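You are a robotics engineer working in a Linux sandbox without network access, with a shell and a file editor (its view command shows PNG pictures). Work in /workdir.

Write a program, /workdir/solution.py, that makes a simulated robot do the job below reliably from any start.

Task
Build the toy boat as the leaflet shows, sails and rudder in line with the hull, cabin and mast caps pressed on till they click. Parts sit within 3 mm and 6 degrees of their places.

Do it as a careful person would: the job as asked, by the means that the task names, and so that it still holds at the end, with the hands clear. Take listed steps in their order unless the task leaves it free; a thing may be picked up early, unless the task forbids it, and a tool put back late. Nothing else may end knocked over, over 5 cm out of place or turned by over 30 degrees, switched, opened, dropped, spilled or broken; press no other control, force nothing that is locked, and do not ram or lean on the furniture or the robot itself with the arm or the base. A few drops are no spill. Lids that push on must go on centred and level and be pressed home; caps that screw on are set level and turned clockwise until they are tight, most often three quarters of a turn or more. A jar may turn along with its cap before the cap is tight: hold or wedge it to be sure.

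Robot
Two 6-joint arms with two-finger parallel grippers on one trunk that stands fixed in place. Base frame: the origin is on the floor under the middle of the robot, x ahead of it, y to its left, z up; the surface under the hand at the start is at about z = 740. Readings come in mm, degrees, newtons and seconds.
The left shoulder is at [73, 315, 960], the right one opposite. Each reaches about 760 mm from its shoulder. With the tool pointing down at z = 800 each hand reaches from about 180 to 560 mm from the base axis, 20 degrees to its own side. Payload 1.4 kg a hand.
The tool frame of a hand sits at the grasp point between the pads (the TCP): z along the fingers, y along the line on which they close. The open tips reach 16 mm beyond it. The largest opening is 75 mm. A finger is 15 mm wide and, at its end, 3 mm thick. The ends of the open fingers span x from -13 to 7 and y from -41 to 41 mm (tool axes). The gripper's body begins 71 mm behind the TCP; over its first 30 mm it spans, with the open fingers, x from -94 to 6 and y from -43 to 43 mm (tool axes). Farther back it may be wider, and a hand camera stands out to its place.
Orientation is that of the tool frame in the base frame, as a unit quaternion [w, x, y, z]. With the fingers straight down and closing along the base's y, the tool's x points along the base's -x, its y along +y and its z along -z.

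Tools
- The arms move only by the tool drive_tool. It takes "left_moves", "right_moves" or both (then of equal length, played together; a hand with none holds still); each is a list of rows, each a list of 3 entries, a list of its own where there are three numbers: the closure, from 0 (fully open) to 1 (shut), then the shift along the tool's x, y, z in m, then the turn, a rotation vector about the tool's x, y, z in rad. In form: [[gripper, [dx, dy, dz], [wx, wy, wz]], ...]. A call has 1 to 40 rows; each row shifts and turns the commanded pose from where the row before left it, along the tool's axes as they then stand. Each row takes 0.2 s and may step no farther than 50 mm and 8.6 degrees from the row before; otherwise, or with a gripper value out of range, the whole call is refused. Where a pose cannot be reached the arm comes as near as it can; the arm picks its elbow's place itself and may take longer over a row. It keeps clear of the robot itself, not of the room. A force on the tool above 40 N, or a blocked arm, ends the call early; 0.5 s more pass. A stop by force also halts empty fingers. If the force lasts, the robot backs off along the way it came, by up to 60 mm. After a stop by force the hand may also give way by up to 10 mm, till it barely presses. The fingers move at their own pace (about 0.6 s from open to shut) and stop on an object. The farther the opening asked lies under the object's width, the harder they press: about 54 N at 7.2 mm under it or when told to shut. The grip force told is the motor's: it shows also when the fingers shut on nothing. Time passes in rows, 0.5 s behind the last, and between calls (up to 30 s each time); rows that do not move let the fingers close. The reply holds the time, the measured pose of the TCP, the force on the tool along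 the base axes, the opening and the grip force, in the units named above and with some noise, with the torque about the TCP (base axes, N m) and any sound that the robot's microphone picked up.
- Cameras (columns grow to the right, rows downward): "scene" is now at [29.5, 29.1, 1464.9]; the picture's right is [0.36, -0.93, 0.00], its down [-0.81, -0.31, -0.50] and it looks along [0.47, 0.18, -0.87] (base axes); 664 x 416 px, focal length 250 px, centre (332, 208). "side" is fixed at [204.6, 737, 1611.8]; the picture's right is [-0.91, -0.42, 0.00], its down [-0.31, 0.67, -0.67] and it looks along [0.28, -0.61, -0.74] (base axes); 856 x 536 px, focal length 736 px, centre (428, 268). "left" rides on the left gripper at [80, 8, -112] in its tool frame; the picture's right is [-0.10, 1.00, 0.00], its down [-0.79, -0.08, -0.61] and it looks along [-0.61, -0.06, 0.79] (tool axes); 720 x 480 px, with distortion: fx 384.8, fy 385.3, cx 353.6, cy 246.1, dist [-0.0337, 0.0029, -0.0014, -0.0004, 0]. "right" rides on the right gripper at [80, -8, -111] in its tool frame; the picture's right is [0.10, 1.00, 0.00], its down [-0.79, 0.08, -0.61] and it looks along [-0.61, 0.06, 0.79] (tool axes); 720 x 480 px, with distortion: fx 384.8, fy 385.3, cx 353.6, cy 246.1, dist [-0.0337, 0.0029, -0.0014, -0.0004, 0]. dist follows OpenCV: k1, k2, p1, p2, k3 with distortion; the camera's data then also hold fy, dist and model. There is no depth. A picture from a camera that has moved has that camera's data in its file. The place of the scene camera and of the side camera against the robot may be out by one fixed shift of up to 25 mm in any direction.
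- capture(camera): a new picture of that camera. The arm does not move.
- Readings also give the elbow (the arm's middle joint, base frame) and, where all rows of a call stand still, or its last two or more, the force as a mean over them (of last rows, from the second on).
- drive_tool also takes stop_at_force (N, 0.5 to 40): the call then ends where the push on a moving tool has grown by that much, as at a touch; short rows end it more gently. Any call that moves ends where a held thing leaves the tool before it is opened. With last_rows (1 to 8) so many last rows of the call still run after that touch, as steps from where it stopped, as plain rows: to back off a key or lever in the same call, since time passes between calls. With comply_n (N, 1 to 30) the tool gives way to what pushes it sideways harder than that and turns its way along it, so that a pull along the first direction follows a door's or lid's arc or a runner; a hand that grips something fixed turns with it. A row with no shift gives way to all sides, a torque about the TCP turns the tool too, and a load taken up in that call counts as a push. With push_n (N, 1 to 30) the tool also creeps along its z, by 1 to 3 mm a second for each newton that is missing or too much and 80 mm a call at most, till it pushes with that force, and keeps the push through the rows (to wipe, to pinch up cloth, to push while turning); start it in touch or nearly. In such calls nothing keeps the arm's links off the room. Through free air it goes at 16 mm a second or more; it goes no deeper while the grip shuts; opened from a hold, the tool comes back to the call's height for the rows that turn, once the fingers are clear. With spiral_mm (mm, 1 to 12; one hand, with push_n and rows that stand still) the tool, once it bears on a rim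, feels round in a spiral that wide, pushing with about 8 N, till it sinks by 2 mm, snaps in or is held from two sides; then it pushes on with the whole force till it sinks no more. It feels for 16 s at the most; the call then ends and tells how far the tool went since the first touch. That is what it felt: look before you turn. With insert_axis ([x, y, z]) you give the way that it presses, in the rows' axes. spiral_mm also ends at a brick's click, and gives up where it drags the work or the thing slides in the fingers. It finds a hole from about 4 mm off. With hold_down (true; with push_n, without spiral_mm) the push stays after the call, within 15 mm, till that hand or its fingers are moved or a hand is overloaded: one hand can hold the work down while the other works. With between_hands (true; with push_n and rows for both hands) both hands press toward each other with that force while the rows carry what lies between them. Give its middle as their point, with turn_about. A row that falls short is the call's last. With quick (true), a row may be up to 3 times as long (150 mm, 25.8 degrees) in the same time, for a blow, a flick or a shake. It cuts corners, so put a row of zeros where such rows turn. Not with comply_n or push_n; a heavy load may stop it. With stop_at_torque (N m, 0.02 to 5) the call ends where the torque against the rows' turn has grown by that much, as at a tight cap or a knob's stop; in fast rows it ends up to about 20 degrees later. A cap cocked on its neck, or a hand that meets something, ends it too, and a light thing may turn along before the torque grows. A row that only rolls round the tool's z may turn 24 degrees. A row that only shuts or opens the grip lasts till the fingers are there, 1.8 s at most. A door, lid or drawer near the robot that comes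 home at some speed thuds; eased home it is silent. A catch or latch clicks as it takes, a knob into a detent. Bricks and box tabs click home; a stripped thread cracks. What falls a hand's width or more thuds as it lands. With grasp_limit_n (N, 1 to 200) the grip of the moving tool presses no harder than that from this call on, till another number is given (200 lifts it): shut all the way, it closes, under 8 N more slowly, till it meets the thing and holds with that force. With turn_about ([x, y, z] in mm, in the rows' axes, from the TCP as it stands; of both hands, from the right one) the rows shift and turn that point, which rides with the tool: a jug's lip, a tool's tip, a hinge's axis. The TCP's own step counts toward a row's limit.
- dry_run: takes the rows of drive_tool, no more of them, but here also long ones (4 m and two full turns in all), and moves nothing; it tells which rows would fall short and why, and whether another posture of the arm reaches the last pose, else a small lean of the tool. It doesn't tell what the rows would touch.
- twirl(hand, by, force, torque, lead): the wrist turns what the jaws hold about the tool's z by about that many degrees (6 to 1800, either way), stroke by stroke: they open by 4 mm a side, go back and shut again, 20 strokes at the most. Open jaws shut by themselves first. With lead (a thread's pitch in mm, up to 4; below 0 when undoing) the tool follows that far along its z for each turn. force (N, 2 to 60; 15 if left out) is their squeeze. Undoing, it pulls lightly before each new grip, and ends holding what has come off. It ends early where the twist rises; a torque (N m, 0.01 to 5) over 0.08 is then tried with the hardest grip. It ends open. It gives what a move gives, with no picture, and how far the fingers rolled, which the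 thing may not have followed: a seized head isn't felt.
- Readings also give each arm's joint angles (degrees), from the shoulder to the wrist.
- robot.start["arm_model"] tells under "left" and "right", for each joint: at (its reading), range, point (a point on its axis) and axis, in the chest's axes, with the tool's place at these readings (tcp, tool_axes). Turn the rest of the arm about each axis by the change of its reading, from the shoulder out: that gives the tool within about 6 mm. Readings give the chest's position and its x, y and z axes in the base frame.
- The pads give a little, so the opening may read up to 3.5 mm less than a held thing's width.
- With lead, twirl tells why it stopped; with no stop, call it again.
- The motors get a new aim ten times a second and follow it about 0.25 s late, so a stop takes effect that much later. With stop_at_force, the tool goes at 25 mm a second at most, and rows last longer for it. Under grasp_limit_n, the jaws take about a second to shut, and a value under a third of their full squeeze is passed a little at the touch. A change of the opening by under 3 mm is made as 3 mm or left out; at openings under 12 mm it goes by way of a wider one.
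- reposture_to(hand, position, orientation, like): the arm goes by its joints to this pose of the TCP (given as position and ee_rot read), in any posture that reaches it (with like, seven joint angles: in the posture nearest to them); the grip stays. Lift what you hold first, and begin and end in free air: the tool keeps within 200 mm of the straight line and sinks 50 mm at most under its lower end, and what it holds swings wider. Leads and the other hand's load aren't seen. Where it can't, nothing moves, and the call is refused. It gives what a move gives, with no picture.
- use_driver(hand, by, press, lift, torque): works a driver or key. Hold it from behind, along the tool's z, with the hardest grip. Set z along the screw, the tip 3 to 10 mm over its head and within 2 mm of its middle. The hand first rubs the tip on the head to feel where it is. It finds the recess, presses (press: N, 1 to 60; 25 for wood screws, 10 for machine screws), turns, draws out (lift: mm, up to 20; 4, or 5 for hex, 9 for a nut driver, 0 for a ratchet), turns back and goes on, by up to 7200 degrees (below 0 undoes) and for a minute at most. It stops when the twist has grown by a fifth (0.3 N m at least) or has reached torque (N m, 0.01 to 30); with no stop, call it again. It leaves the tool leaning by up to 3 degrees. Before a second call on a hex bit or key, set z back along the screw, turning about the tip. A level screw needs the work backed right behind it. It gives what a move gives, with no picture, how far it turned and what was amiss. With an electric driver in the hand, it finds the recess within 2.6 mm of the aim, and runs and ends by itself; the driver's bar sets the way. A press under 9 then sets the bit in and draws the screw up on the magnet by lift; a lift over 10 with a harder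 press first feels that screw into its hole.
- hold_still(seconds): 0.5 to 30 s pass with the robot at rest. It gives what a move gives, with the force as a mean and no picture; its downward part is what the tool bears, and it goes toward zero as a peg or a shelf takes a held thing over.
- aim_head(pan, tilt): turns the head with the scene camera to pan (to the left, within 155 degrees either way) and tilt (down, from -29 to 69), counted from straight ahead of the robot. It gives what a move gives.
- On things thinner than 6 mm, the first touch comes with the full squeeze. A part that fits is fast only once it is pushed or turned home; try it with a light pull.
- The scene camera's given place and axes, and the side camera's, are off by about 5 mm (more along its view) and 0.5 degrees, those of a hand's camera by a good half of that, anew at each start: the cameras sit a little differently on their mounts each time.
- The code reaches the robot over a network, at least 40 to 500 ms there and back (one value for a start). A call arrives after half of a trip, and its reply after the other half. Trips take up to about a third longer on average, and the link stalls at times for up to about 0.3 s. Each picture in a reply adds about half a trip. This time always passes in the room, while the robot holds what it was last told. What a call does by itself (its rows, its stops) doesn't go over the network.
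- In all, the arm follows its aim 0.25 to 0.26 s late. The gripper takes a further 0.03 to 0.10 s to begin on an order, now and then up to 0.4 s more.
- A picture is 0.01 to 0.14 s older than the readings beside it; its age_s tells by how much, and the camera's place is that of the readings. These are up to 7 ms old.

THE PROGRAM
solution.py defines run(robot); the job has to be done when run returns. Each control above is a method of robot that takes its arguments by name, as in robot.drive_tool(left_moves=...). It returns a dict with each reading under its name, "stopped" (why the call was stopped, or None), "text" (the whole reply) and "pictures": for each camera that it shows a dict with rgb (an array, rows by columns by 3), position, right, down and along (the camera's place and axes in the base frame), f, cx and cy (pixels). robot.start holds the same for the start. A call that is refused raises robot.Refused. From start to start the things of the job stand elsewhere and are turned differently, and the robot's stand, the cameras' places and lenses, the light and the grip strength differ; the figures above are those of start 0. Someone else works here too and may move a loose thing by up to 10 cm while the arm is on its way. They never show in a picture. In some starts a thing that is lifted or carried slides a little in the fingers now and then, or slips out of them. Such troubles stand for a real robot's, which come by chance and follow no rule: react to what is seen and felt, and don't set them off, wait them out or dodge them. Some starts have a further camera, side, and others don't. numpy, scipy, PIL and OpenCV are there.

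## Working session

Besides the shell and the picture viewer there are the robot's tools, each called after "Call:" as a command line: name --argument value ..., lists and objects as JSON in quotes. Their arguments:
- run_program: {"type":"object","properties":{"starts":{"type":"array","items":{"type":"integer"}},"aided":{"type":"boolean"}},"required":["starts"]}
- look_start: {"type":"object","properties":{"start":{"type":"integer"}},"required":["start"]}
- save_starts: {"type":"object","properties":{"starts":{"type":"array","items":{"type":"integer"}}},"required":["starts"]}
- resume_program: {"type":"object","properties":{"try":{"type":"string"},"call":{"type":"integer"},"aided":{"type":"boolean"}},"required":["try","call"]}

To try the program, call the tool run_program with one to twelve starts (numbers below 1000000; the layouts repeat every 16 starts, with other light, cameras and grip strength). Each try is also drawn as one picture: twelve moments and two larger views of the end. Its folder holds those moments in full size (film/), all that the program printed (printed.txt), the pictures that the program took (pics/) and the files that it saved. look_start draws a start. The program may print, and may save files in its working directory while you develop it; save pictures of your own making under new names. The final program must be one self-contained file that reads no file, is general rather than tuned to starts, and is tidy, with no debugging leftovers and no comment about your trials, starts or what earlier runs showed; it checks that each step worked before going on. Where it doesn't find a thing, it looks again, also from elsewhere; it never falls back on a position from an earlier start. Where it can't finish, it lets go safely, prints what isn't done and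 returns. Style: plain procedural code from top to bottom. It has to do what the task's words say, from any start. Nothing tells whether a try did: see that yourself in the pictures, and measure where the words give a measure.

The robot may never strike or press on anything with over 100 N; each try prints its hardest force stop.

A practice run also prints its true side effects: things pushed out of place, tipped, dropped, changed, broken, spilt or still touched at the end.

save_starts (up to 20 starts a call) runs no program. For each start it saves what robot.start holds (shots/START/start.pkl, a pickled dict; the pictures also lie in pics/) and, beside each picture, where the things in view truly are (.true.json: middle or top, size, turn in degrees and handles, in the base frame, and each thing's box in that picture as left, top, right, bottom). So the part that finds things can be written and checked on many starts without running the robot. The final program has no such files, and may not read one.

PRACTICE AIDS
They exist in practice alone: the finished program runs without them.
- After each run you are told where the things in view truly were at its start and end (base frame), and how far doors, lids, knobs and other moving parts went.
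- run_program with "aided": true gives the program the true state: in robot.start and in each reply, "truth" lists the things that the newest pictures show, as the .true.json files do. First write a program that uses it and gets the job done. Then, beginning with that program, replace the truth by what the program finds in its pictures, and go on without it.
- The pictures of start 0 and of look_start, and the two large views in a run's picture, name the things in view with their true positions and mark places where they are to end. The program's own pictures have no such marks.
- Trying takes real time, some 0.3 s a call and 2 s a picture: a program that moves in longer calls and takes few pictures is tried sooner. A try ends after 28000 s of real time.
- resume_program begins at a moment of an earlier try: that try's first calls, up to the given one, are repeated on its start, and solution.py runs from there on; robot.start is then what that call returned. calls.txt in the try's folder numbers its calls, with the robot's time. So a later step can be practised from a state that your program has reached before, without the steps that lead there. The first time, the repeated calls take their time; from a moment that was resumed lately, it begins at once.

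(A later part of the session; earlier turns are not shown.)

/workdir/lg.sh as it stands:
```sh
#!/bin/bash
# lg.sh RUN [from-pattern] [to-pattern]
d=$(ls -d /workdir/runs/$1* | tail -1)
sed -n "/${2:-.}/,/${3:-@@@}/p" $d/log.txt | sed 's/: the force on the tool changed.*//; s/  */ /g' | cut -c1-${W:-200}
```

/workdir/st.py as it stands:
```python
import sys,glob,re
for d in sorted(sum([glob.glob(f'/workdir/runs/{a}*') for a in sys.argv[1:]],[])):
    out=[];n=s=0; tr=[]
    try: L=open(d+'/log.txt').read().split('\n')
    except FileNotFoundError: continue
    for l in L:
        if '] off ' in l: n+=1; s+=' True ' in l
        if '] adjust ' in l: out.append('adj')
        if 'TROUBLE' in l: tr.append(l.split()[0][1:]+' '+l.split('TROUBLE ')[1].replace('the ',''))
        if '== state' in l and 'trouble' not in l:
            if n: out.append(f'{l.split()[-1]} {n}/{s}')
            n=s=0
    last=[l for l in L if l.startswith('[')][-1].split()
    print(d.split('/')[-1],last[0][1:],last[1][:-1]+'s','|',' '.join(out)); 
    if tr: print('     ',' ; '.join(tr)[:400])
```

```bash
cd /workdir && ./lg.sh 028_start107 'state cap' 'state review' | head -90 | cut -c1-210
```

```text
[588 1198] == state cap
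[588 1198] plan mast cap left 0.9 [ 0. -20. 0.] -30.1 [ 0. 0. 12.5]
[591 1203] look v161 mast_cap 52/0.98
[593 1205] look v162 mast_cap 56/1.00
[595 1206] at grip mast cap [ 0. 0.2 -0.6 -0.2 0.3 0.2]
[596 1207] gripped 16.8 18
[598 1209] look v163 mast_cap 30/0.81
[598 1209] in hand [-1.7 -0.1 0.8] 18.8 0.1
[602 1219] look v164 mast_cap 35/0.88 hull 97/0.98 cabin 84/0.94 mast_cap 40/0.98 mast 21/0.84 red_sail 144/0.93 white_sail 109/0.89 || mast_cap 15/0.94 hull 24/0.96 life_ring 14/1.00 mast_cap 41/1.00
[602 1219] in hand [-1.1 -0.1 -0.3] 19.3 -0.3
[602 1219] off [ 3.6 -3.5] 22.9 0.6 0.0 False [0.8 0.4 0.5]
[606 1225] look v165 mast_cap 33/0.85 hull 113/0.96 cabin 103/0.95 mast_cap 43/0.98 mast 0/0.00 mast 16/0.94 red_sail 153/0.93 white_sail 148/0.97 || mast_cap 15/1.00 hull 24/0.96 life_ring 14/1.00 ma
[606 1225] off [-0.9 -2. ] 5.5 0.5 0.0 False [0.6 0.3 0.4]
[610 1230] look v166 mast_cap 32/0.84 hull 117/0.97 cabin 102/0.95 mast_cap 43/0.98 mast 16/1.00 red_sail 151/0.93 white_sail 151/0.98 || mast_cap 14/1.00 hull 23/0.96 life_ring 14/1.00 mast_cap 41/1.
[610 1230] off [-0.3 -0.4] 3.8 0.5 0.0 False [0.6 0.3 0.4]
[611 1233] truth white sail [315. 121. 860.] -90.0 4
[613 1236] look v167 mast_cap 26/0.72 hull 98/0.96 cabin 96/0.91 mast_cap 45/0.96 mast 10/0.91 red_sail 165/0.94 white_sail 146/0.91 || mast_cap 13/1.00 hull 21/0.95 life_ring 15/0.94 mast_cap 41/1.00
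[613 1236] off [-0.3 -0.3] -0.4 2.9 0.0 True [0.6 0.3 0.5]
[617 1243] look v168 mast_cap 32/0.84 hull 113/0.99 cabin 102/0.95 mast_cap 46/1.00 mast 3/0.17 red_sail 158/0.93 white_sail 32/0.21 || mast_cap 12/1.00 hull 21/0.95 life_ring 15/1.00 mast_cap 41/1.00
[617 1243] off [-1.6 0.3] 3.5 0.4 0.0 False [0.7 0.4 0.5]
[621 1248] look v169 mast_cap 33/0.87 hull 105/0.96 cabin 94/0.90 mast_cap 46/1.00 mast 4/0.21 red_sail 150/0.90 white_sail 26/0.17 || mast_cap 14/1.00 hull 21/0.95 life_ring 14/0.93 mast_cap 40/0.98 
[621 1248] off [ 0.9 -0.2] 4.5 0.2 0.0 False [0.7 0.4 0.5]
[625 1254] look v170 mast_cap 31/0.79 hull 109/0.98 cabin 98/0.96 mast_cap 46/1.00 mast 4/0.25 red_sail 154/0.91 white_sail 46/0.30 || mast_cap 13/1.00 hull 26/0.96 life_ring 15/1.00 mast_cap 40/0.98 
[625 1254] off [-0. 0.1] 3.1 0.3 0.0 False [0.7 0.5 0.5]
[628 1259] look v171 mast_cap 27/0.75 hull 94/0.94 cabin 85/0.94 mast_cap 49/1.00 mast 17/0.65 red_sail 163/0.93 white_sail 136/0.91 || mast_cap 13/0.87 hull 26/0.96 life_ring 15/1.00 mast_cap 40/0.98
[628 1259] off [9.1 0.6] -0.9 1.2 0.0 True [0.5 0.3 0.4]
[632 1265] look v172 mast_cap 33/0.85 hull 107/0.96 cabin 101/0.94 mast_cap 45/0.98 mast 2/0.12 red_sail 153/0.91 white_sail 48/0.31 || mast_cap 13/1.00 hull 27/0.96 life_ring 14/0.93 mast_cap 40/0.98
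[632 1265] off [0.1 0.4] 3.4 0.6 0.0 False [0.8 0.4 0.5]
[635 1271] look v173 mast_cap 26/0.72 hull 97/0.97 cabin 86/0.94 mast_cap 49/1.00 mast 0/0.00 mast 22/0.92 red_sail 164/0.92 white_sail 147/0.99 || mast_cap 13/1.00 hull 27/0.96 life_ring 15/1.00 mast
[635 1271] off [ 7.4 -1.3] -0.8 1.3 0.0 True [0.6 0.3 0.5]
[639 1278] look v174 mast_cap 35/0.90 hull 107/0.95 cabin 99/0.92 mast_cap 44/0.98 mast 4/0.21 red_sail 154/0.92 white_sail 44/0.28 || mast_cap 13/0.93 hull 24/0.92 life_ring 14/0.93 mast_cap 41/1.00 
[639 1278] off [-1.5 -0.8] 4.4 0.9 0.0 False [0.8 0.4 0.5]
[643 1283] look v175 mast_cap 31/0.79 hull 102/0.96 cabin 98/0.95 mast_cap 45/1.00 mast 4/0.19 red_sail 156/0.93 white_sail 45/0.29 || mast_cap 13/1.00 hull 26/0.96 life_ring 15/1.00 mast_cap 41/1.00 
[643 1283] off [-0.3 -1.2] 4.1 0.5 0.0 False [0.8 0.4 0.5]
[647 1288] look v176 mast_cap 30/0.77 hull 100/0.96 cabin 102/0.96 mast_cap 46/1.00 mast 1/1.00 mast 3/0.15 red_sail 160/0.93 white_sail 46/0.30 || mast_cap 13/1.00 hull 25/0.96 life_ring 15/1.00 mast
[647 1288] off [ 0.5 -0.9] 3.6 0.4 0.0 False [0.7 0.4 0.5]
[651 1294] look v177 mast_cap 29/0.74 hull 100/0.96 cabin 102/0.96 mast_cap 46/1.00 mast 2/0.10 red_sail 154/0.90 white_sail 50/0.32 || mast_cap 13/1.00 hull 25/0.96 life_ring 15/1.00 mast_cap 40/0.98
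[651 1294] off [ 0.2 -0.5] 3.8 0.4 0.0 False [0.7 0.4 0.5]
[654 1300] look v178 mast_cap 27/0.75 hull 92/0.99 cabin 71/0.92 mast_cap 49/1.00 mast 1/1.00 mast 23/0.88 red_sail 163/0.90 white_sail 148/0.99 || mast_cap 14/0.88 hull 26/0.96 life_ring 15/1.00 mast
[654 1300] off [ 9.3 -0.6] -0.9 1.5 0.0 True [0.5 0.3 0.5]
[658 1307] look v179 mast_cap 31/0.76 hull 101/0.97 cabin 104/0.98 mast_cap 45/0.98 mast 5/0.23 red_sail 157/0.90 white_sail 54/0.35 || mast_cap 13/1.00 hull 26/0.96 life_ring 16/1.00 mast_cap 41/1.00
[658 1307] off [0.4 0.1] 4.1 0.8 0.0 False [0.8 0.4 0.5]
[661 1313] look v180 mast_cap 24/0.73 hull 94/1.00 cabin 70/0.91 mast_cap 49/1.00 mast 20/0.80 red_sail 166/0.91 white_sail 150/1.00 || mast_cap 15/0.94 hull 25/0.96 life_ring 16/1.00 mast_cap 41/1.00
[661 1313] off [ 8.8 -0.4] -1.1 1.0 0.0 True [0.6 0.3 0.5]
[665 1320] look v181 mast_cap 29/0.76 hull 102/0.97 cabin 101/0.95 mast_cap 47/1.00 mast 0/0.00 mast 4/0.22 red_sail 158/0.92 white_sail 49/0.31 || mast_cap 14/0.93 hull 26/0.96 life_ring 15/0.94 mast
[665 1320] off [-0.4 -0. ] 2.1 1.3 0.0 False [0.8 0.3 0.5]
[668 1326] look v182 mast_cap 25/0.68 hull 93/0.99 cabin 77/0.95 mast_cap 49/1.00 mast 0/0.00 mast 24/0.92 red_sail 170/0.93 white_sail 150/0.99 || mast_cap 14/0.93 hull 26/0.96 life_ring 16/1.00 mast
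[668 1326] off [ 7.5 -1.1] -0.6 0.3 0.0 True [0.7 0.3 0.5]
[672 1333] look v183 mast_cap 25/0.68 hull 99/0.94 cabin 102/0.97 mast_cap 44/0.98 mast 4/0.18 red_sail 159/0.90 white_sail 47/0.31 || mast_cap 12/0.92 hull 26/0.96 life_ring 15/0.94 mast_cap 41/1.00 
[672 1333] off [-1.2 -0.9] 3.7 1.9 0.0 False [0.8 0.3 0.5]
[676 1338] look v184 mast_cap 25/0.66 hull 98/0.98 cabin 90/0.97 mast_cap 47/1.00 mast 2/0.10 red_sail 159/0.89 white_sail 50/0.33 || mast_cap 14/1.00 hull 27/1.00 life_ring 15/0.94 mast_cap 41/1.00 m
[676 1338] off [-0.6 -0.3] 3.5 0.7 0.0 False [0.8 0.3 0.5]
[679 1344] look v185 mast_cap 27/0.69 hull 91/0.99 cabin 57/0.91 mast_cap 50/1.00 mast 0/0.00 mast 21/0.84 red_sail 167/0.89 white_sail 150/0.97 || mast_cap 12/0.92 hull 20/0.95 life_ring 16/1.00 mast
[679 1344] off [8. 0.] -0.4 0.8 0.0 True [0.6 0.3 0.5]
[683 1351] look v186 mast_cap 23/0.66 hull 95/0.97 cabin 86/0.94 mast_cap 46/1.00 mast 3/0.16 red_sail 161/0.90 white_sail 47/0.31 || mast_cap 12/1.00 hull 24/0.92 life_ring 16/1.00 mast_cap 41/1.00 m
[683 1351] off [-1.2 -0.7] 4.2 1.2 0.0 False [0.8 0.4 0.5]
[687 1357] look v187 mast_cap 24/0.67 hull 92/0.99 cabin 71/0.92 mast_cap 47/1.00 mast 0/0.00 mast 2/0.08 red_sail 157/0.89 white_sail 44/0.30 || mast_cap 14/1.00 hull 22/0.96 life_ring 15/0.94 mast_c
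[687 1357] off [ 1. -1.3] 5.2 1.0 0.0 False [0.9 0.4 0.4]
[691 1362] look v188 mast_cap 23/0.66 hull 93/0.99 cabin 69/0.92 mast_cap 46/1.00 mast 1/1.00 mast 2/0.09 red_sail 159/0.87 white_sail 49/0.32 || mast_cap 14/1.00 hull 21/0.91 life_ring 15/0.94 mast_c
[691 1362] off [-0.8 0.7] 4.5 0.2 0.0 False [0.8 0.3 0.5]
[695 1368] look v189 mast_cap 24/0.67 hull 91/0.99 cabin 70/0.91 mast_cap 46/0.98 mast 2/0.09 red_sail 163/0.89 white_sail 49/0.32 || mast_cap 14/1.00 hull 27/0.96 life_ring 13/0.93 mast_cap 39/0.97 m
[695 1368] off [-0.4 0.9] 3.7 0.6 0.0 False [0.8 0.3 0.5]
[698 1374] look v190 mast_cap 22/0.59 hull 87/0.99 cabin 40/0.80 mast_cap 47/0.98 mast 24/0.86 red_sail 163/0.89 white_sail 153/0.96 || mast_cap 15/1.00 hull 26/0.96 life_ring 13/0.93 mast_cap 39/0.97
[698 1374] off [7.3 0.1] -0.2 1.3 0.0 True [0.5 0.3 0.4]
[702 1382] look v191 mast_cap 24/0.67 hull 94/1.00 cabin 58/0.81 mast_cap 45/0.96 mast 0/0.00 mast 5/0.22 red_sail 160/0.87 white_sail 44/0.28 || mast_cap 13/1.00 hull 27/0.96 life_ring 14/1.00 mast_c
[702 1382] off [-1.4 -0.2] 3.6 0.9 0.0 False [0.8 0.4 0.4]
[706 1388] look v192 mast_cap 24/0.67 hull 90/1.00 cabin 52/0.77 mast_cap 47/1.00 mast 4/0.19 red_sail 157/0.84 white_sail 49/0.31 || mast_cap 14/1.00 hull 26/0.96 life_ring 13/0.93 mast_cap 41/1.00 m
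[706 1388] off [-0.8 -0.4] 2.9 0.6 0.0 False [0.7 0.4 0.4]
[710 1395] look v193 mast_cap 22/0.61 hull 88/0.98 cabin 57/0.93 mast_cap 46/0.98 mast 2/0.08 red_sail 157/0.85 white_sail 46/0.30 || mast_cap 14/1.00 hull 27/0.96 life_ring 13/0.93 mast_cap 41/1.00 m
[710 1395] off [-0.3 -0.8] 4.5 0.5 0.0 False [0.8 0.4 0.4]
[713 1402] look v194 mast_cap 22/0.58 hull 84/0.98 cabin 27/0.77 mast_cap 49/0.98 mast 0/0.00 mast 28/0.82 red_sail 156/0.87 white_sail 139/0.85 || mast_cap 15/0.94 hull 24/0.89 life_ring 14/1.00 mast
[713 1402] off [10.4 -1.7] -0.3 1.3 0.0 True [0.5 0.3 0.4]
[717 1410] look v195 mast_cap 25/0.64 hull 89/0.99 cabin 47/0.80 mast_cap 46/0.98 mast 1/1.00 mast 7/0.32 red_sail 155/0.84 white_sail 47/0.30 || mast_cap 13/1.00 hull 25/0.93 life_ring 14/0.93 mast_c
[717 1410] off [-0.4 -1.5] 3.8 0.6 0.0 False [0.7 0.3 0.4]
[721 1416] look v196 mast_cap 23/0.61 hull 90/1.00 cabin 49/0.93 mast_cap 47/1.00 mast 4/0.14 red_sail 155/0.85 white_sail 49/0.31 || mast_cap 14/1.00 hull 26/0.96 life_ring 13/0.93 mast_cap 41/1.00 m
[721 1416] off [ 0.8 -1.9] 4.8 0.5 0.0 False [0.7 0.3 0.4]
[725 1423] look v197 mast_cap 22/0.58 hull 86/0.98 cabin 55/0.92 mast_cap 45/0.98 mast 1/1.00 mast 4/0.17 red_sail 154/0.83 white_sail 51/0.32 || mast_cap 12/1.00 hull 26/0.96 life_ring 13/0.93 mast_c
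[725 1423] off [-1.1 -0.5] 3.5 0.4 0.0 False [0.7 0.3 0.4]
[729 1429] look v198 mast_cap 22/0.58 hull 90/0.99 cabin 48/0.91 mast_cap 48/1.00 mast 6/0.22 red_sail 151/0.83 white_sail 55/0.35 || mast_cap 13/1.00 hull 26/0.96 life_ring 14/1.00 mast_cap 41/1.00 m
[729 1429] off [0.2 1.5] 3.5 0.1 0.0 False [0.7 0.3 0.4]
[733 1435] look v199 mast_cap 22/0.58 hull 90/1.00 cabin 45/0.87 mast_cap 47/0.98 mast 3/0.12 red_sail 155/0.85 white_sail 55/0.35 || mast_cap 13/1.00 hull 27/0.96 life_ring 13/0.93 mast_cap 41/1.00 m
[733 1435] off [-0.3 0.3] 3.4 0.1 0.0 False [0.7 0.3 0.4]
[736 1442] look v200 mast_cap 21/0.55 hull 83/0.97 cabin 25/0.93 mast_cap 47/1.00 mast 1/0.50 mast 23/0.82 red_sail 154/0.86 white_sail 139/0.83 || mast_cap 16/1.00 hull 25/0.93 life_ring 12/0.92 mast
[736 1442] off [8. 0.3] -0.0 1.8 0.0 True [0.6 0.3 0.4]
[740 1449] look v201 mast_cap 23/0.62 hull 90/0.99 cabin 40/0.82 mast_cap 45/0.98 mast 1/1.00 mast 2/0.08 red_sail 151/0.83 white_sail 46/0.29 || mast_cap 13/1.00 hull 26/0.96 life_ring 12/0.92 mast_c
[740 1449] off [-1.4 -2.1] 4.1 0.5 0.0 False [0.7 0.4 0.4]
[744 1455] look v202 mast_cap 23/0.59 hull 88/0.98 cabin 46/0.92 mast_cap 47/1.00 mast 0/0.00 mast 3/0.12 red_sail 147/0.80 white_sail 52/0.32 || mast_cap 16/1.00 hull 25/0.93 life_ring 13/0.93 mast_c
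[744 1455] off [ 0. -2.] 2.4 0.4 0.0 False [0.7 0.3 0.4]
[748 1461] look v203 mast_cap 30/0.77 hull 89/1.00 cabin 46/0.92 mast_cap 47/0.98 mast 1/1.00 mast 2/0.08 red_sail 153/0.84 white_sail 55/0.35 || mast_cap 12/1.00 hull 26/0.96 life_ring 13/0.93 mast_c
[748 1461] off [-1. -0.] 3.0 0.2 0.0 False [0.7 0.4 0.4]
```

```bash
cd /workdir && ls runs/028_start105/*.pkl && ./lg.sh 028_start105 'state cap' 'state review' | head -70 | cut -c1-210
```

```text
runs/028_start105/state_0018_survey.pkl
runs/028_start105/state_0057_moor.pkl
runs/028_start105/state_0091_ballast.pkl
runs/028_start105/state_0144_cabin.pkl
runs/028_start105/state_0182_rudder.pkl
runs/028_start105/state_0213_ring.pkl
runs/028_start105/state_0216_trouble.pkl
runs/028_start105/state_0265_mast.pkl
runs/028_start105/state_0266_trouble.pkl
runs/028_start105/state_0296_mast.pkl
runs/028_start105/state_0345_sail.pkl
runs/028_start105/state_0391_sail.pkl
runs/028_start105/state_0442_cap.pkl
runs/028_start105/state_0626_trouble.pkl
runs/028_start105/state_0799_trouble.pkl
runs/028_start105/state_0830_cap.pkl
runs/028_start105/state_0853_review.pkl
runs/028_start105/state_0854_park.pkl
[442 793] == state cap
[442 793] plan mast cap right 2.7 [ 0. -52. 0.] 59.5 [ 0. 0. 12.5]
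[445 798] look v119 mast_cap 25/0.40
[445 799] seek mast cap 0.70 51 0.89 [680.3 21.4 740. ] 0
[445 799] seek mast cap 0.80 29 0.56 [695.1 18.5 749. ] 119
[445 799] seek mast cap 0.66 42 0.60 [674.7 18.3 760.1] -69
[445 799] look v120 mast_cap 51/0.89
[447 800] look v121 mast_cap 42/0.68
[451 802] at grip mast cap [ 0.8 0.6 -1.4 -0.1 0.6 0.1]
[452 803] gripped 16.7 18
[454 806] look v122 mast_cap 23/0.59
[454 806] in hand [-1.7 0.4 -0.2] 50.3 0.1
[458 816] look v123 mast_cap 41/1.00 mast_cap 55/1.00 mast 27/0.79 red_sail 60/0.92 white_sail 119/0.98 rudder 18/1.00 || mast_cap 2/0.13 hull 39/0.97 cabin 27/0.92 mast_cap 18/0.82 mast 2/1.00 mast 1
[458 816] in hand [-0.5 0.4 -3.4] 47.5 -0.0
[458 816] off [-9.7 -4.9] 21.4 1.9 0.0 False [3.1 0.4 0.7]
[462 822] look v124 mast_cap 43/1.00 mast_cap 34/0.87 mast 33/0.87 red_sail 60/0.55 white_sail 161/0.98 rudder 28/1.00 || mast_cap 2/0.14 hull 40/0.98 cabin 28/0.90 mast_cap 20/0.91 mast 2/1.00 mast 1
[462 822] off [-0.3 0.9] 5.9 1.0 0.0 False [1.9 0.3 0.5]
[466 827] look v125 mast_cap 43/1.00 mast_cap 33/0.89 mast 34/0.87 red_sail 103/0.94 white_sail 162/0.98 rudder 29/1.00 || mast_cap 2/0.15 hull 41/1.00 cabin 29/0.91 mast_cap 22/1.00 mast 1/1.00 mast 
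[466 827] off [1.2 0.4] 4.8 0.5 0.0 False [1.7 0.3 0.4]
[470 833] look v126 mast_cap 43/1.00 mast_cap 35/0.85 mast 34/0.92 red_sail 109/0.96 white_sail 162/0.95 rudder 31/1.00 || mast_cap 2/0.17 hull 39/0.95 cabin 27/0.87 mast_cap 22/1.00 mast 1/1.00 mast 
[470 833] off [0.4 0.4] 3.7 0.3 0.0 False [1.6 0.3 0.4]
[473 838] look v127 mast_cap 42/0.98 mast_cap 30/0.75 mast 27/0.96 red_sail 119/0.87 white_sail 175/0.94 rudder 29/0.94 || mast_cap 3/0.23 hull 39/0.93 cabin 27/0.86 mast_cap 18/1.00 mast 1/1.00 mast 
[473 838] off [1.1 0.3] -0.5 1.6 0.0 False [1.4 0.3 0.4]
[477 845] look v128 mast_cap 43/1.00 hull 5/1.00 mast_cap 36/0.78 mast 25/0.86 red_sail 119/0.89 white_sail 172/0.97 rudder 36/1.00 || mast_cap 2/0.15 hull 38/0.93 cabin 28/0.92 mast_cap 18/1.00 mast 
[477 845] off [-1.1 0. ] 1.1 0.7 0.0 False [1.3 0.3 0.3]
[481 850] look v129 mast_cap 40/1.00 hull 2/1.00 mast_cap 37/0.84 mast 28/0.88 red_sail 109/0.92 white_sail 165/0.97 rudder 33/0.94 || mast_cap 3/0.23 hull 39/0.97 cabin 27/0.90 mast_cap 19/1.00 mast 
[481 850] off [-0.4 0.3] 3.1 0.3 0.0 False [1.2 0.3 0.3]
[484 856] look v130 mast_cap 43/1.00 mast_cap 29/0.76 mast 25/0.86 red_sail 124/0.94 white_sail 183/0.98 rudder 31/0.97 || mast_cap 2/0.15 hull 39/0.97 cabin 26/0.87 mast_cap 19/1.00 mast 1/1.00 mast 
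[484 856] off [2.4 0.2] -0.7 1.2 0.0 False [1.2 0.3 0.3]
[488 863] look v131 mast_cap 42/0.98 hull 10/1.00 mast_cap 36/0.75 mast 23/0.82 red_sail 117/0.84 white_sail 171/0.99 rudder 40/0.89 || mast_cap 2/0.15 hull 39/0.97 cabin 26/0.90 mast_cap 16/0.94 mast
[488 863] off [-1.1 -0.6] -0.2 1.3 0.0 False [1.1 0.3 0.3]
[492 869] look v132 mast_cap 41/0.98 hull 5/1.00 mast_cap 38/0.83 mast 30/0.91 red_sail 104/0.84 white_sail 165/0.98 rudder 37/0.97 || mast_cap 2/0.18 hull 39/0.97 cabin 27/0.93 mast_cap 18/1.00 mast 
[492 869] off [-1. -0.8] 2.7 0.5 0.0 False [1.1 0.3 0.3]
[496 874] look v133 mast_cap 40/1.00 hull 4/1.00 mast_cap 37/0.82 mast 30/0.91 red_sail 104/0.90 white_sail 164/0.96 rudder 35/0.97 || mast_cap 2/0.17 hull 39/0.97 cabin 28/0.93 mast_cap 18/0.95 mast 
[496 874] off [-0.8 -0.4] 3.3 0.3 0.0 False [1.1 0.3 0.3]
[499 879] look v134 mast_cap 41/0.98 mast_cap 31/0.74 mast 0/0.00 mast 26/0.90 red_sail 114/0.85 white_sail 177/0.95 rudder 30/0.94 || mast_cap 2/0.17 hull 38/0.95 cabin 27/0.87 mast_cap 15/0.88 mast 
[499 879] off [ 0.7 -0.4] -0.5 1.5 0.0 False [1.1 0.3 0.3]
[503 885] look v135 mast_cap 42/0.98 hull 8/1.00 mast_cap 38/0.81 mast 22/0.81 red_sail 111/0.86 white_sail 168/0.97 rudder 39/0.97 || mast_cap 3/0.27 hull 38/0.97 cabin 27/0.93 mast_cap 16/0.94 mast 
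[503 885] off [-0.8 -1.1] 1.1 1.0 0.0 False [1. 0.3 0.3]
[507 890] look v136 mast_cap 41/1.00 hull 3/1.00 mast_cap 36/0.78 mast 29/0.88 red_sail 111/0.89 white_sail 166/0.97 rudder 37/0.97 || mast_cap 2/0.17 hull 39/0.97 cabin 26/0.87 mast_cap 18/0.95 mast 
[507 890] off [-0.3 -0.7] 2.7 0.4 0.0 False [1. 0.3 0.3]
[510 895] look v137 mast_cap 42/0.98 mast_cap 30/0.73 mast 27/0.90 red_sail 120/0.88 white_sail 173/0.93 rudder 33/1.00 || mast_cap 3/0.25 hull 38/0.95 cabin 27/0.90 mast_cap 17/0.94 mast 2/1.00 mast 
[510 895] off [ 1.3 -0.7] -0.5 0.7 0.0 False [1. 0.2 0.3]
[514 900] look v138 mast_cap 41/0.98 hull 5/1.00 mast_cap 35/0.76 mast 26/0.84 red_sail 113/0.87 white_sail 167/0.97 rudder 36/0.95 || mast_cap 3/0.25 hull 40/1.00 cabin 28/0.97 mast_cap 17/0.94 mast 
[514 900] off [-0. -0.9] 1.6 0.9 0.0 False [1. 0.3 0.3]
[518 906] look v139 mast_cap 42/0.98 hull 1/1.00 mast_cap 35/0.83 mast 34/0.92 red_sail 98/0.84 white_sail 165/0.97 rudder 35/1.00 || mast_cap 2/0.18 hull 39/0.97 cabin 28/0.97 mast_cap 20/1.00 mast 2
[518 906] off [-0.1 -0.6] 4.1 0.3 0.0 False [1. 0.3 0.3]
[521 911] look v140 mast_cap 42/0.98 mast_cap 29/0.78 mast 27/0.90 red_sail 113/0.81 white_sail 179/0.96 rudder 31/1.00 || mast_cap 3/0.25 hull 40/1.00 cabin 28/0.93 mast_cap 16/0.94 mast 2/1.00 mast 
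[521 911] off [ 1.2 -0.7] -0.6 1.2 0.0 False [1. 0.2 0.3]
[525 917] look v141 mast_cap 42/0.98 hull 7/1.00 mast_cap 33/0.70 mast 1/1.00 mast 25/0.86 red_sail 110/0.79 white_sail 169/0.97 rudder 37/0.95 || mast_cap 4/0.33 hull 40/0.98 cabin 28/0.97 mast_cap 1
[525 917] off [-0.5 -0.8] 0.6 1.0 0.0 False [1. 0.2 0.3]
[529 923] look v142 mast_cap 39/0.97 hull 3/1.00 mast_cap 36/0.80 mast 30/0.88 red_sail 110/0.85 white_sail 169/0.97 rudder 37/0.97 || mast_cap 2/0.17 hull 40/0.98 cabin 28/0.97 mast_cap 17/0.94 mast 
[529 923] off [-0.5 0.2] 3.0 0.8 0.0 False [1. 0.2 0.3]
[532 927] look v143 mast_cap 42/0.98 mast_cap 26/0.79 mast 26/0.90 red_sail 119/0.84 white_sail 176/0.95 rudder 31/1.00 || mast_cap 2/0.17 hull 39/0.97 cabin 28/0.97 mast_cap 16/0.94 mast 2/1.00 mast 
[532 927] off [2.3 0.1] -0.7 1.0 0.0 False [1.1 0.3 0.3]
[536 933] look v144 mast_cap 41/0.95 hull 10/1.00 mast_cap 35/0.69 mast 2/1.00 mast 23/0.82 red_sail 125/0.82 white_sail 174/0.98 rudder 39/0.89 || mast_cap 2/0.17 hull 39/0.97 cabin 28/0.97 mast_cap 
[536 933] off [-2.5 0.2] 0.6 1.4 0.0 False [1. 0.2 0.3]
[540 937] look v145 mast_cap 42/0.98 mast_cap 35/0.80 mast 33/0.92 red_sail 105/0.85 white_sail 169/0.95 rudder 31/0.97 || mast_cap 2/0.18 hull 39/0.97 cabin 27/0.96 mast_cap 18/1.00 mast 2/1.00 mast 
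[540 937] off [ 0. -0.1] 3.7 0.2 0.0 False [1. 0.2 0.3]
[543 944] look v146 mast_cap 42/0.98 mast_cap 27/0.77 mast 27/0.93 red_sail 115/0.81 white_sail 178/0.94 rudder 32/1.00 || mast_cap 1/0.08 hull 39/1.00 cabin 26/0.93 mast_cap 16/1.00 mast 2/1.00 mast 
[543 944] off [ 1.4 -0.1] -0.6 1.2 0.0 False [1.1 0.2 0.3]
[547 949] look v147 mast_cap 40/0.95 hull 7/1.00 mast_cap 32/0.68 mast 2/1.00 mast 24/0.92 red_sail 132/0.85 white_sail 179/0.98 rudder 38/0.93 || mast_cap 2/0.15 hull 38/0.95 cabin 26/0.93 mast_cap 1
[547 949] off [-1.4 0.3] -0.2 1.0 0.0 False [1. 0.2 0.3]
[551 955] look v148 mast_cap 40/1.00 hull 1/1.00 mast_cap 34/0.77 mast 32/0.94 red_sail 104/0.85 white_sail 167/0.96 rudder 32/1.00 || mast_cap 3/0.27 hull 39/0.97 cabin 26/0.93 mast_cap 20/1.00 mast 
[551 955] off [ 0.1 -1. ] 3.3 0.6 0.0 False [1. 0.2 0.3]
[555 959] look v149 mast_cap 41/0.98 mast_cap 34/0.85 mast 34/0.92 red_sail 99/0.88 white_sail 164/0.98 rudder 31/1.00 || mast_cap 2/0.18 hull 39/0.95 cabin 27/1.00 mast_cap 21/1.00 mast 2/1.00 mast 1
[555 959] off [ 0.4 -0.6] 4.7 0.1 0.0 False [1. 0.2 0.3]
[558 964] look v150 mast_cap 42/1.00 mast_cap 29/0.78 mast 27/0.93 red_sail 109/0.77 white_sail 178/0.95 rudder 34/1.00 || mast_cap 3/0.23 hull 38/0.97 cabin 26/0.96 mast_cap 16/1.00 mast 2/1.00 mast 
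[558 964] off [ 1.4 -0.6] -0.6 1.3 0.0 False [1. 0.2 0.3]
[562 970] look v151 mast_cap 41/0.98 hull 6/1.00 mast_cap 35/0.70 mast 1/0.50 mast 21/0.84 red_sail 112/0.74 white_sail 176/0.98 rudder 40/1.00 || mast_cap 2/0.15 hull 38/0.97 cabin 27/1.00 mast_cap 1
```

```bash
cd /workdir && python - <<'E'
import pickle,re,collections,numpy as np
np.set_printoptions(precision=0,suppress=True,linewidth=200)
d=pickle.load(open('runs/030_start0/dry.pkl','rb'))
c=collections.Counter(re.sub(r'[-\d.]+','N',t)[:260] for a,q,t in d)
for k,v in c.most_common(8): print(v,k)
E
cat src/x_probe5.py; cat t_dry.py; grep -h "would meet" runs/028*/log.txt | cut -c1-330 | head; grep -h "\] travel" runs/028*/log.txt | cut -c1-200 | head -40
```

```text
204 every row is in reach
9 right hand would fall short: row N (row N: the arm would meet the robot's body; short by N mm and N degrees; no clear posture reaches the last pose from here; it does with the tool turned by [N, N, N] degrees about the base axes)
6 right hand would fall short: row N, N (row N: the arm would meet the robot's body; short by N mm and N degrees; no clear posture reaches the last pose from here)
5 right hand would fall short: row N, N, N, N, N, N (row N: the arm would meet the robot's body; short by N mm and N degrees; no clear posture reaches the last pose from here)
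5 right hand would fall short: row N, N, N, N (row N: the arm would meet the robot's body; short by N mm and N degrees; no clear posture reaches the last pose from here)
4 right hand would fall short: row N, N, N, N, N (row N: the arm would meet the robot's body; short by N mm and N degrees; no clear posture reaches the last pose from here)
4 right hand would fall short: row N, N (row N: the arm would meet the robot's body; short by N mm and N degrees; no clear posture reaches the last pose from here; it does with the tool turned by [N, N, N] degrees about the base axes)
2 right hand would fall short: row N, N, N, N (row N: the arm would meet the robot's body; short by N mm and N degrees; no clear posture reaches the last pose from here; it does with the tool turned by [N, N, N] degrees about the base axes)
def run(robot):
    robot=Spy(robot); cell=make_cell(robot); CELL[0]=cell; rng=np.random.default_rng(1); data=[]
    for arm in cell.arms: travel(cell,arm,PARKED)
    for n in range(260):
        arm=cell.arms[n%5>0]
        while True:
            p=np.array([rng.uniform(60,380),arm.side*rng.uniform(-150,420),rng.uniform(790,1200)])
            T=aimed(p,rng.uniform(-180,180),rng.uniform(-10,60)); q=joints_for(arm,T)
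            if leeway(q)>0 and q[0]>-10: break
        qs=np.linspace(arm.q,q,41)
        if leeway(qs).min()<0: continue
        try: r=robot.robot.dry_run(**{arm.name+'_moves':rows_through(arm,chain(arm,qs,False)[:,-1])})
        except robot.Refused as e: P('refused',e); continue
        data.append((arm.name,qs,r['text']))
        if len(data)<8: P(r.keys(),r['text'][:500])
    pickle.dump(data,open('dry.pkl','wb'))
from dev import *
import collections
data=pickle.load(open(glob.glob('runs/030*/dry.pkl')[0],'rb')); cell=shot(0)
print(len(data),collections.Counter(re.sub(r'[-\d.]+','',t)[:150] for _,_,t in data).most_common(8))
print([t for _,_,t in data if 'every' not in t][:2])
for name,qs,t in data:
    m=re.search(r"row (\d+): the arm would meet",t)
    if m:
        arm=cell.arms[name=='right']; q=qs[int(m[1])]; P=chain(arm,q,False)
        s=np.array([1,arm.side,1]); print(name[0],m[1],q.round(),'elbow',(P[2,:3,3]*s).round(),'wrist',(P[3,:3,3]*s).round(),'w2',(P[4,:3,3]*s).round(),'tcp',(P[6,:3,3]*s).round(),'gap',arm_gaps(arm,q[None],75,[cell.room]).round()[0])
[487 969]   says left hand out of reach, approached as far as the arm can: row 3 (row 3: the arm would meet the robot's body; short by 13.0 mm and 4.0 degrees)
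[488 970]   says left hand out of reach, approached as far as the arm can: row 1 (row 1: the arm would meet the robot's body; short by 6.0 mm and 2.0 degrees)
[489 972]   says left hand out of reach, approached as far as the arm can: row 1 (row 1: the arm would meet the robot's body; short by 7.0 mm and 2.0 degrees)
[349 742]   says right hand out of reach, approached as far as the arm can: row 1 (row 1: the arm would meet the robot's body; short by 5.0 mm and 0.0 degrees)
[357 760]   says right hand out of reach, approached as far as the arm can: row 16 (row 16: the arm would meet the robot's body; short by 5.0 mm and 6.0 degrees)
[358 761]   says right hand out of reach, approached as far as the arm can: row 2 (row 2: the arm would meet the robot's body; short by 8.0 mm and 3.0 degrees)
[359 762]   says right hand out of reach, approached as far as the arm can: row 1 (row 1: the arm would meet the robot's body; short by 4.0 mm and 2.0 degrees)
[371 788]   says right hand out of reach, approached as far as the arm can: row 2 (row 2: the arm would meet the robot's body; short by 22.0 mm and 0.0 degrees)
[379 807]   says right hand out of reach, approached as far as the arm can: row 16 (row 16: the arm would meet the robot's body; short by 5.0 mm and 6.0 degrees)
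[380 808]   says right hand out of reach, approached as far as the arm can: row 1 (row 1: the arm would meet the robot's body; short by 4.0 mm and 1.0 degrees)
[51 170] travel left 3 [ 27.6  12.9 122.3  36.7  54.9 -78.6] [ 0.2  0.3  0.8 -2.8  1.6  1. ] None
[333 632] travel right 2 [-16.7  58.3  56.9  45.9  90.3  -1.5] [ 0.4  1.7 -2.8  1.6 -0.7 -0.1] None
[487 969] travel left 4 [   5.2   18.5  103.1   72.8   40.3 -107.5] [ 49.9 -72.2  33.2 -16.6  59.9 116.9] None
[488 970] travel left 4 [   5.2   18.5  103.1   72.8   40.3 -107.5] [ 49.9 -72.2  33.2 -16.6  59.9 116.9] None
[489 972] travel left 4 [   5.2   18.5  103.1   72.8   40.3 -107.5] [ 49.9 -72.2  33.2 -16.6  59.9 116.9] None
[80 209] travel left 2 [29.7 77.4 33.1 21.1 83.7 -4. ] [-0.   1.1 -2.9  2.5  0.1  0.3] None
[349 742] travel right 4 [ 11.1   9.9  96.9  78.5  38.5 -94.6] [ 40.7 -64.8  43.1 -32.3  54.6 100.8] None
[357 760] travel right 4 [ 51.6 -54.2 138.8  46.2  92.7   6.3] [ -9.8   2.5   1.6   8.  -13.4 -23.4] None
[358 761] travel right 2 [ 51.6 -54.2 138.8  46.2  92.7   6.3] [ -9.5   2.4   1.8   7.6 -13.  -22.7] None
[359 762] travel right 2 [ 51.6 -54.2 138.8  46.2  92.7   6.3] [ -9.6   2.4   1.8   7.6 -13.  -22.7] None
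[371 788] travel right 4 [ 11.    9.9  96.9  78.6  38.5 -94.7] [ 39.4 -65.   42.9 -32.   53.4 100.4] None
[379 807] travel right 4 [ 51.  -54.4 138.8  46.4  92.3   6. ] [ -8.8   2.4   1.6   8.  -12.4 -22.7] None
[380 808] travel right 2 [ 51.  -54.4 138.8  46.4  92.3   6. ] [ -8.8   2.4   1.6   8.  -12.4 -22.7] None
[381 809] travel right 2 [ 51.  -54.4 138.8  46.4  92.3   6. ] [ -8.6   2.4   1.6   8.  -12.1 -22.6] None
[393 834] travel right 4 [ 11.1   9.9  97.   78.6  38.5 -94.7] [ 39.1 -64.9  42.9 -32.1  53.5 100.4] None
[401 853] travel right 4 [ 51.5 -54.1 138.8  46.3  92.6   6.3] [ -9.1   2.9   2.    7.4 -12.7 -23. ] None
[402 854] travel right 2 [ 51.5 -54.1 138.8  46.3  92.6   6.3] [ -9.    2.6   2.2   7.2 -12.4 -22.4] None
[403 855] travel right 2 [ 51.5 -54.1 138.8  46.3  92.6   6.3] [ -9.    2.6   2.1   7.2 -12.4 -22.3] None
[414 881] travel right 4 [ 11.   10.   96.8  78.7  38.4 -94.8] [ 40.1 -65.7  43.4 -32.3  54.1 100.8] None
[422 900] travel right 4 [ 50.9 -54.2 138.8  46.3  92.2   5.8] [-10.5   1.8   2.6   7.4 -13.4 -23.6] None
[423 902] travel right 2 [ 50.9 -54.2 138.8  46.3  92.2   5.8] [-10.5   1.8   2.6   7.4 -13.4 -23.6] None
[424 903] travel right 2 [ 50.9 -54.2 138.8  46.3  92.2   5.8] [-10.2   2.1   2.5   7.2 -13.1 -23.5] None
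[178 394] travel right 3 [ 59.9  65.3  33.6  82.   98.9 103. ] [ 0.1  1.5 -2.9  1.7 -0.2 -0. ] None
```

```bash
cd /workdir && python st.py 028; ./lg.sh 028_start105 'state ring' 'state sail' | cut -c1-150 | grep -v "look v" | head -50; cat dev.py
```

```text
028_start100 671 1219s | ballast 5/0 cabin 39/8 rudder 8/0 ring 6/0 mast 6/0 mast 8/0 adj sail 7/1 adj sail 8/0 cap 4/0 cap 5/0
      69 ballast slipped from fingers ; 577 mast cap has been moved ; 665 right arm has no free way
028_start101 496 986s | ballast 7/0 cabin 13/2 adj rudder 6/1 ring 6/1 mast 4/0 mast 5/0 sail 8/0 sail 7/1 cap 6/0 cap 4/0
      489 left arm has no free way
028_start103 462 858s | ballast 7/0 cabin 4/0 rudder 5/1 ring 5/0 mast 4/0 mast 6/0 adj sail 8/0 adj sail 8/0 cap 4/0 cap 4/0
      78 cabin has been moved ; 80 cabin has been moved
028_start105 854 1355s | ballast 5/0 cabin 6/1 rudder 6/1 ring 5/0 mast 8/0 mast 4/1 sail 9/0 sail 8/0 cap 6/0 cap 94/0 adj
      216 rigging block is not where it was ; 266 left arm has no free way ; 626 mast cap does not go in ; 799 mast cap does not go in
028_start106 544 957s | ballast 8/1 cabin 13/2 adj rudder 5/0 ring 7/1 mast 7/0 mast 7/0 sail 7/0 sail 10/0 cap 8/1 cap 4/0
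      86 cabin is not where it was
028_start107 808 1566s | ballast 4/0 cabin 25/5 rudder 4/0 ring 7/0 mast 5/0 mast 6/0 adj sail 16/0 adj sail 8/0 cap 4/0 cap 49/11
      67 cabin has been moved ; 359 right arm has no free way ; 381 right arm has no free way ; 403 right arm has no free way ; 424 right arm has no free way ; 771 mast cap does not go in
028_start109 667 1239s | ballast 5/0 cabin 40/9 rudder 7/1 ring 7/0 mast 5/0 mast 5/0 adj sail 10/0 adj sail 8/0 cap 5/0 cap 14/2
028_start111 508 945s | ballast 6/0 cabin 4/0 rudder 5/1 ring 6/0 mast 5/0 mast 5/0 sail 12/0 adj sail 8/0 cap 6/0 cap 4/0 adj
028_start96 553 986s | ballast 6/0 cabin 9/2 rudder 6/0 ring 6/1 mast 6/0 mast 8/0 adj sail 7/0 adj sail 9/1 cap 15/2 cap 4/0
      20 hull has been moved
028_start97 553 1028s | ballast 5/0 cabin 5/0 rudder 6/0 ring 5/0 mast 5/0 mast 5/0 adj sail 8/0 adj adj sail 8/0 cap 4/0 cap 20/4
028_start98 516 978s | ballast 4/0 cabin 3/0 adj rudder 5/1 ring 5/0 mast 5/0 mast 5/0 adj adj sail 7/0 adj sail 8/0 cap 13/1 cap 5/0
028_start99 545 1121s | ballast 5/0 cabin 4/0 adj rudder 6/0 ring 5/0 mast 4/0 mast 5/0 adj sail 7/0 adj sail 10/0 cap 4/0 cap 4/0
      71 hull slipped from fingers ; 258 rigging block is not where it was
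[213 397] == state ring
[213 397] plan mast left 0.8 [ 0. -28. 0.] -60.1 [ 0. 0. 105.]
[216 407] TROUBLE the rigging block is not where it was
[216 407] == state trouble
[218 417] seek rigging block 0.55 416 0.88 [377.4 277.2 740. ] -112
[220 423] seek rigging block 0.71 475 0.84 [376.8 277.6 740. ] -112
[220 423] plan mast left 0.8 [ 0. -28. 0.] -60.1 [ 0. 0. 105.]
[227 429] at grip mast [ 0.4 0.6 0.3 -0. 0.2 -0. ]
[228 430] gripped 9.0 9.7
[230 433] in hand [-2. 0. -1.1] 28.5 0.1
[234 446] in hand [-4.2 -0. -1.6] 30.1 0.0
[234 446] off [-1.9 1.5] 25.8 1.4 0.0 False [0.5 0.3 0.7]
[238 451] off [-0.9 -1.5] 4.3 0.5 0.0 False [0.5 0.3 0.6]
[242 457] off [-1. -1.5] 2.6 0.3 0.0 False [0.4 0.2 0.5]
[246 463] off [ 0.1 -1.3] 4.8 0.1 0.0 False [0.4 0.2 0.5]
[250 468] off [ 0.7 -1.2] 4.4 0.1 0.0 False [0.5 0.2 0.6]
[254 474] off [1. 0.1] 5.0 0.2 0.0 False [0.4 0.2 0.5]
[257 479] off [-0.1 -0. ] -5.8 0.1 0.0 False [0.5 0.2 0.6]
[261 485] off [ 0.3 -0.1] -25.1 0.0 0.0 False [0.6 0.2 0.6]
[265 491] seen on mast hull 231.0 0.95
[265 491] result mast [ 0.1 -0.2] -0.9 0.5 0.0 False
[265 491] == state mast
[265 491] plan mast left 0.6 [ 0. -20. 0.] -30.3 [ 0. 0. 105.]
[266 496] TROUBLE the left arm has no free way
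[266 496] == state trouble
[267 498] plan mast left 0.6 [ 0. -20. 0.] -30.3 [ 0. 0. 105.]
[274 504] at grip mast [-0.1 -0.7 1.6 0.1 0. -0.1]
[275 505] gripped 8.8 9.7
[277 508] in hand [ 0.1 0. -2.5] 19.6 0.1
[281 519] in hand [-1.4 -0. -3.6] 20.5 -0.0
[281 519] off [-1.8 -0.8] 23.4 1.0 0.0 False [0.3 0.2 0.5]
[285 524] off [0.4 0.3] 7.4 0.0 0.0 False [0.3 0.2 0.5]
[288 530] off [ 0.5 -0.1] -6.3 0.1 0.0 False [0.4 0.2 0.5]
[290 535] says stopped in row 7 (left hand)
[292 538] off [ 0.5 -0.1] -24.8 0.2 0.0 True [0.6 0.2 0.9]
[296 542] seen on mast hull 175.0 0.88
[296 542] result mast [0.4 0.1] -0.8 0.3 0.0 False
[296 542] == state mast
[296 542] plan red sail left 1.8 [ 6.8 -27.4 27.4] -75.3 [ 0. 0. 94.]
[303 551] at grip red sail [ 0.6 -1.1 0.4 -0. -0.1 -0. ]
[304 552] gripped 14.6 16.2
[306 556] in hand [ 0.3 0. -2.4] 22.3 0.5
[310 568] in hand [ 0.5 0.1 -0.9] 27.6 0.2
[310 568] off [15.7 5.5] 9.3 2.7 2.8 False [0.5 0.5 0.5]
[314 575] off [-0.4 2.2] 13.4 0.7 1.5 False [0.5 0.4 0.5]
[318 580] off [-0.7 -0. ] 13.2 0.5 0.7 False [0.5 0.5 0.4]
[322 586] off [-0.4 -1.8] 2.6 0.4 0.5 False [0.5 0.5 0.4]
[326 592] off [-0.5 -0.4] 4.2 0.1 -0.2 False [0.5 0.5 0.4]
[329 597] off [-0.3 -0.4] -5.1 0.2 -0.3 False [0.5 0.5 0.5]
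[333 605] off [-0.6 1.1] -50.1 0.1 -0.0 False [0.4 0.4 0.5]
import sys,pickle,glob,json,time
for f in sorted(glob.glob('/workdir/src/[a-h]_*.py')): exec(compile(open(f).read(),f,'exec'))
from mont import mont
np.set_printoptions(precision=2,suppress=True,linewidth=170)
def draw(v,lines,s=2,box=None,flip=False):
    im=cv2.resize(np.clip(v.rgb[:,:,::-1]*125,0,255).astype(np.uint8),None,fx=s,fy=s,interpolation=cv2.INTER_CUBIC); allp=[]
    for o in lines:
        if o.view is not v: continue
        px=project(v,apply(world(o.body),o.point)); allp.append(px)
        for k,q in enumerate(px):
            good=hasattr(o,'miss') and abs(o.miss[k])<1.2 and o.sure[k]>.12
            cv2.circle(im,tuple(np.round(((q+.5)*s-.5)*16).astype(int)),16,(0,255,0) if good else (255,0,255),-1,cv2.LINE_AA,4)
    if box is None and allp:
        a=np.vstack(allp); box=np.r_[np.maximum(a.min(0)-15,0),a.max(0)+15].astype(int)
    if box is not None: im=im[int(box[1]*s):int(box[3]*s),int(box[0]*s):int(box[2]*s)]
    return im[::-1,::-1].copy() if flip else im
def tile(ims,cols,w,h):
    o=[]
    for i in ims:
        k=min(w/i.shape[1],h/i.shape[0]); o.append(cv2.resize(i,None,fx=k,fy=k,interpolation=cv2.INTER_AREA if k<1 else cv2.INTER_LINEAR))
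    return mont(o,cols)
NAMES={'boat hull':'hull','rigging block':'rigging block','ballast weight':'ballast','life ring':'life ring','boat cabin':'cabin','mast cap':'mast cap'}
def things(s):
    seen={}
    for f in glob.glob(f'/workdir/shots/{s}/pics/*.true.json'):
        for t in json.load(open(f))['things']: seen[(t['name'],tuple(t['centre']))]=t
    return list(seen.values())
def fresh(): BELIEF.frames=[]; BELIEF.cover=np.zeros((0,0))
def shot(s):
    fresh(); d=pickle.load(open(f'/workdir/shots/{s}/start.pkl','rb'))
    return make_cell(Bag(start=d,capture=lambda camera:d))
def true_cell(s):
    cell=shot(s); todo=list(cell.things)
    for t in things(s):
        m=[x for x in todo if x.name==NAMES.get(t['name'])]
        if m: on_table(m[0],placed(*t['centre'][:2],740,t['yaw']),1,1); todo.remove(m[0])
    for t in cell.things: t.known=True
    return cell
def note(*a): pass
def state(path):
    g={}; src=open('/workdir/src/x_log.py').read(); exec(src[src.index('def load_state'):src.index('def report')].replace('COUNT[1]=n',''),globals()); return load_state(path,None)
def handview(cell,arm,im):
    return Bag(rgb=np.zeros((480,720,3)),fx=384.8,fy=385.3,cx=353.6,cy=246.1,dist=np.array([-0.0337,0.0029,-0.0014,-0.0004,0]),eye=arm.eye)
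def wire(im,v,body,col=(0,255,255),shape=None):
    for s in shape or body.shape:
        px=project(v,apply(world(body),s.v)); px=np.array([1439,959])-((px+.5)*2-.5)
        for a,b in s.edges[:,:2]: cv2.line(im,tuple(px[a].astype(int)),tuple(px[b].astype(int)),col,1,cv2.LINE_AA)
```

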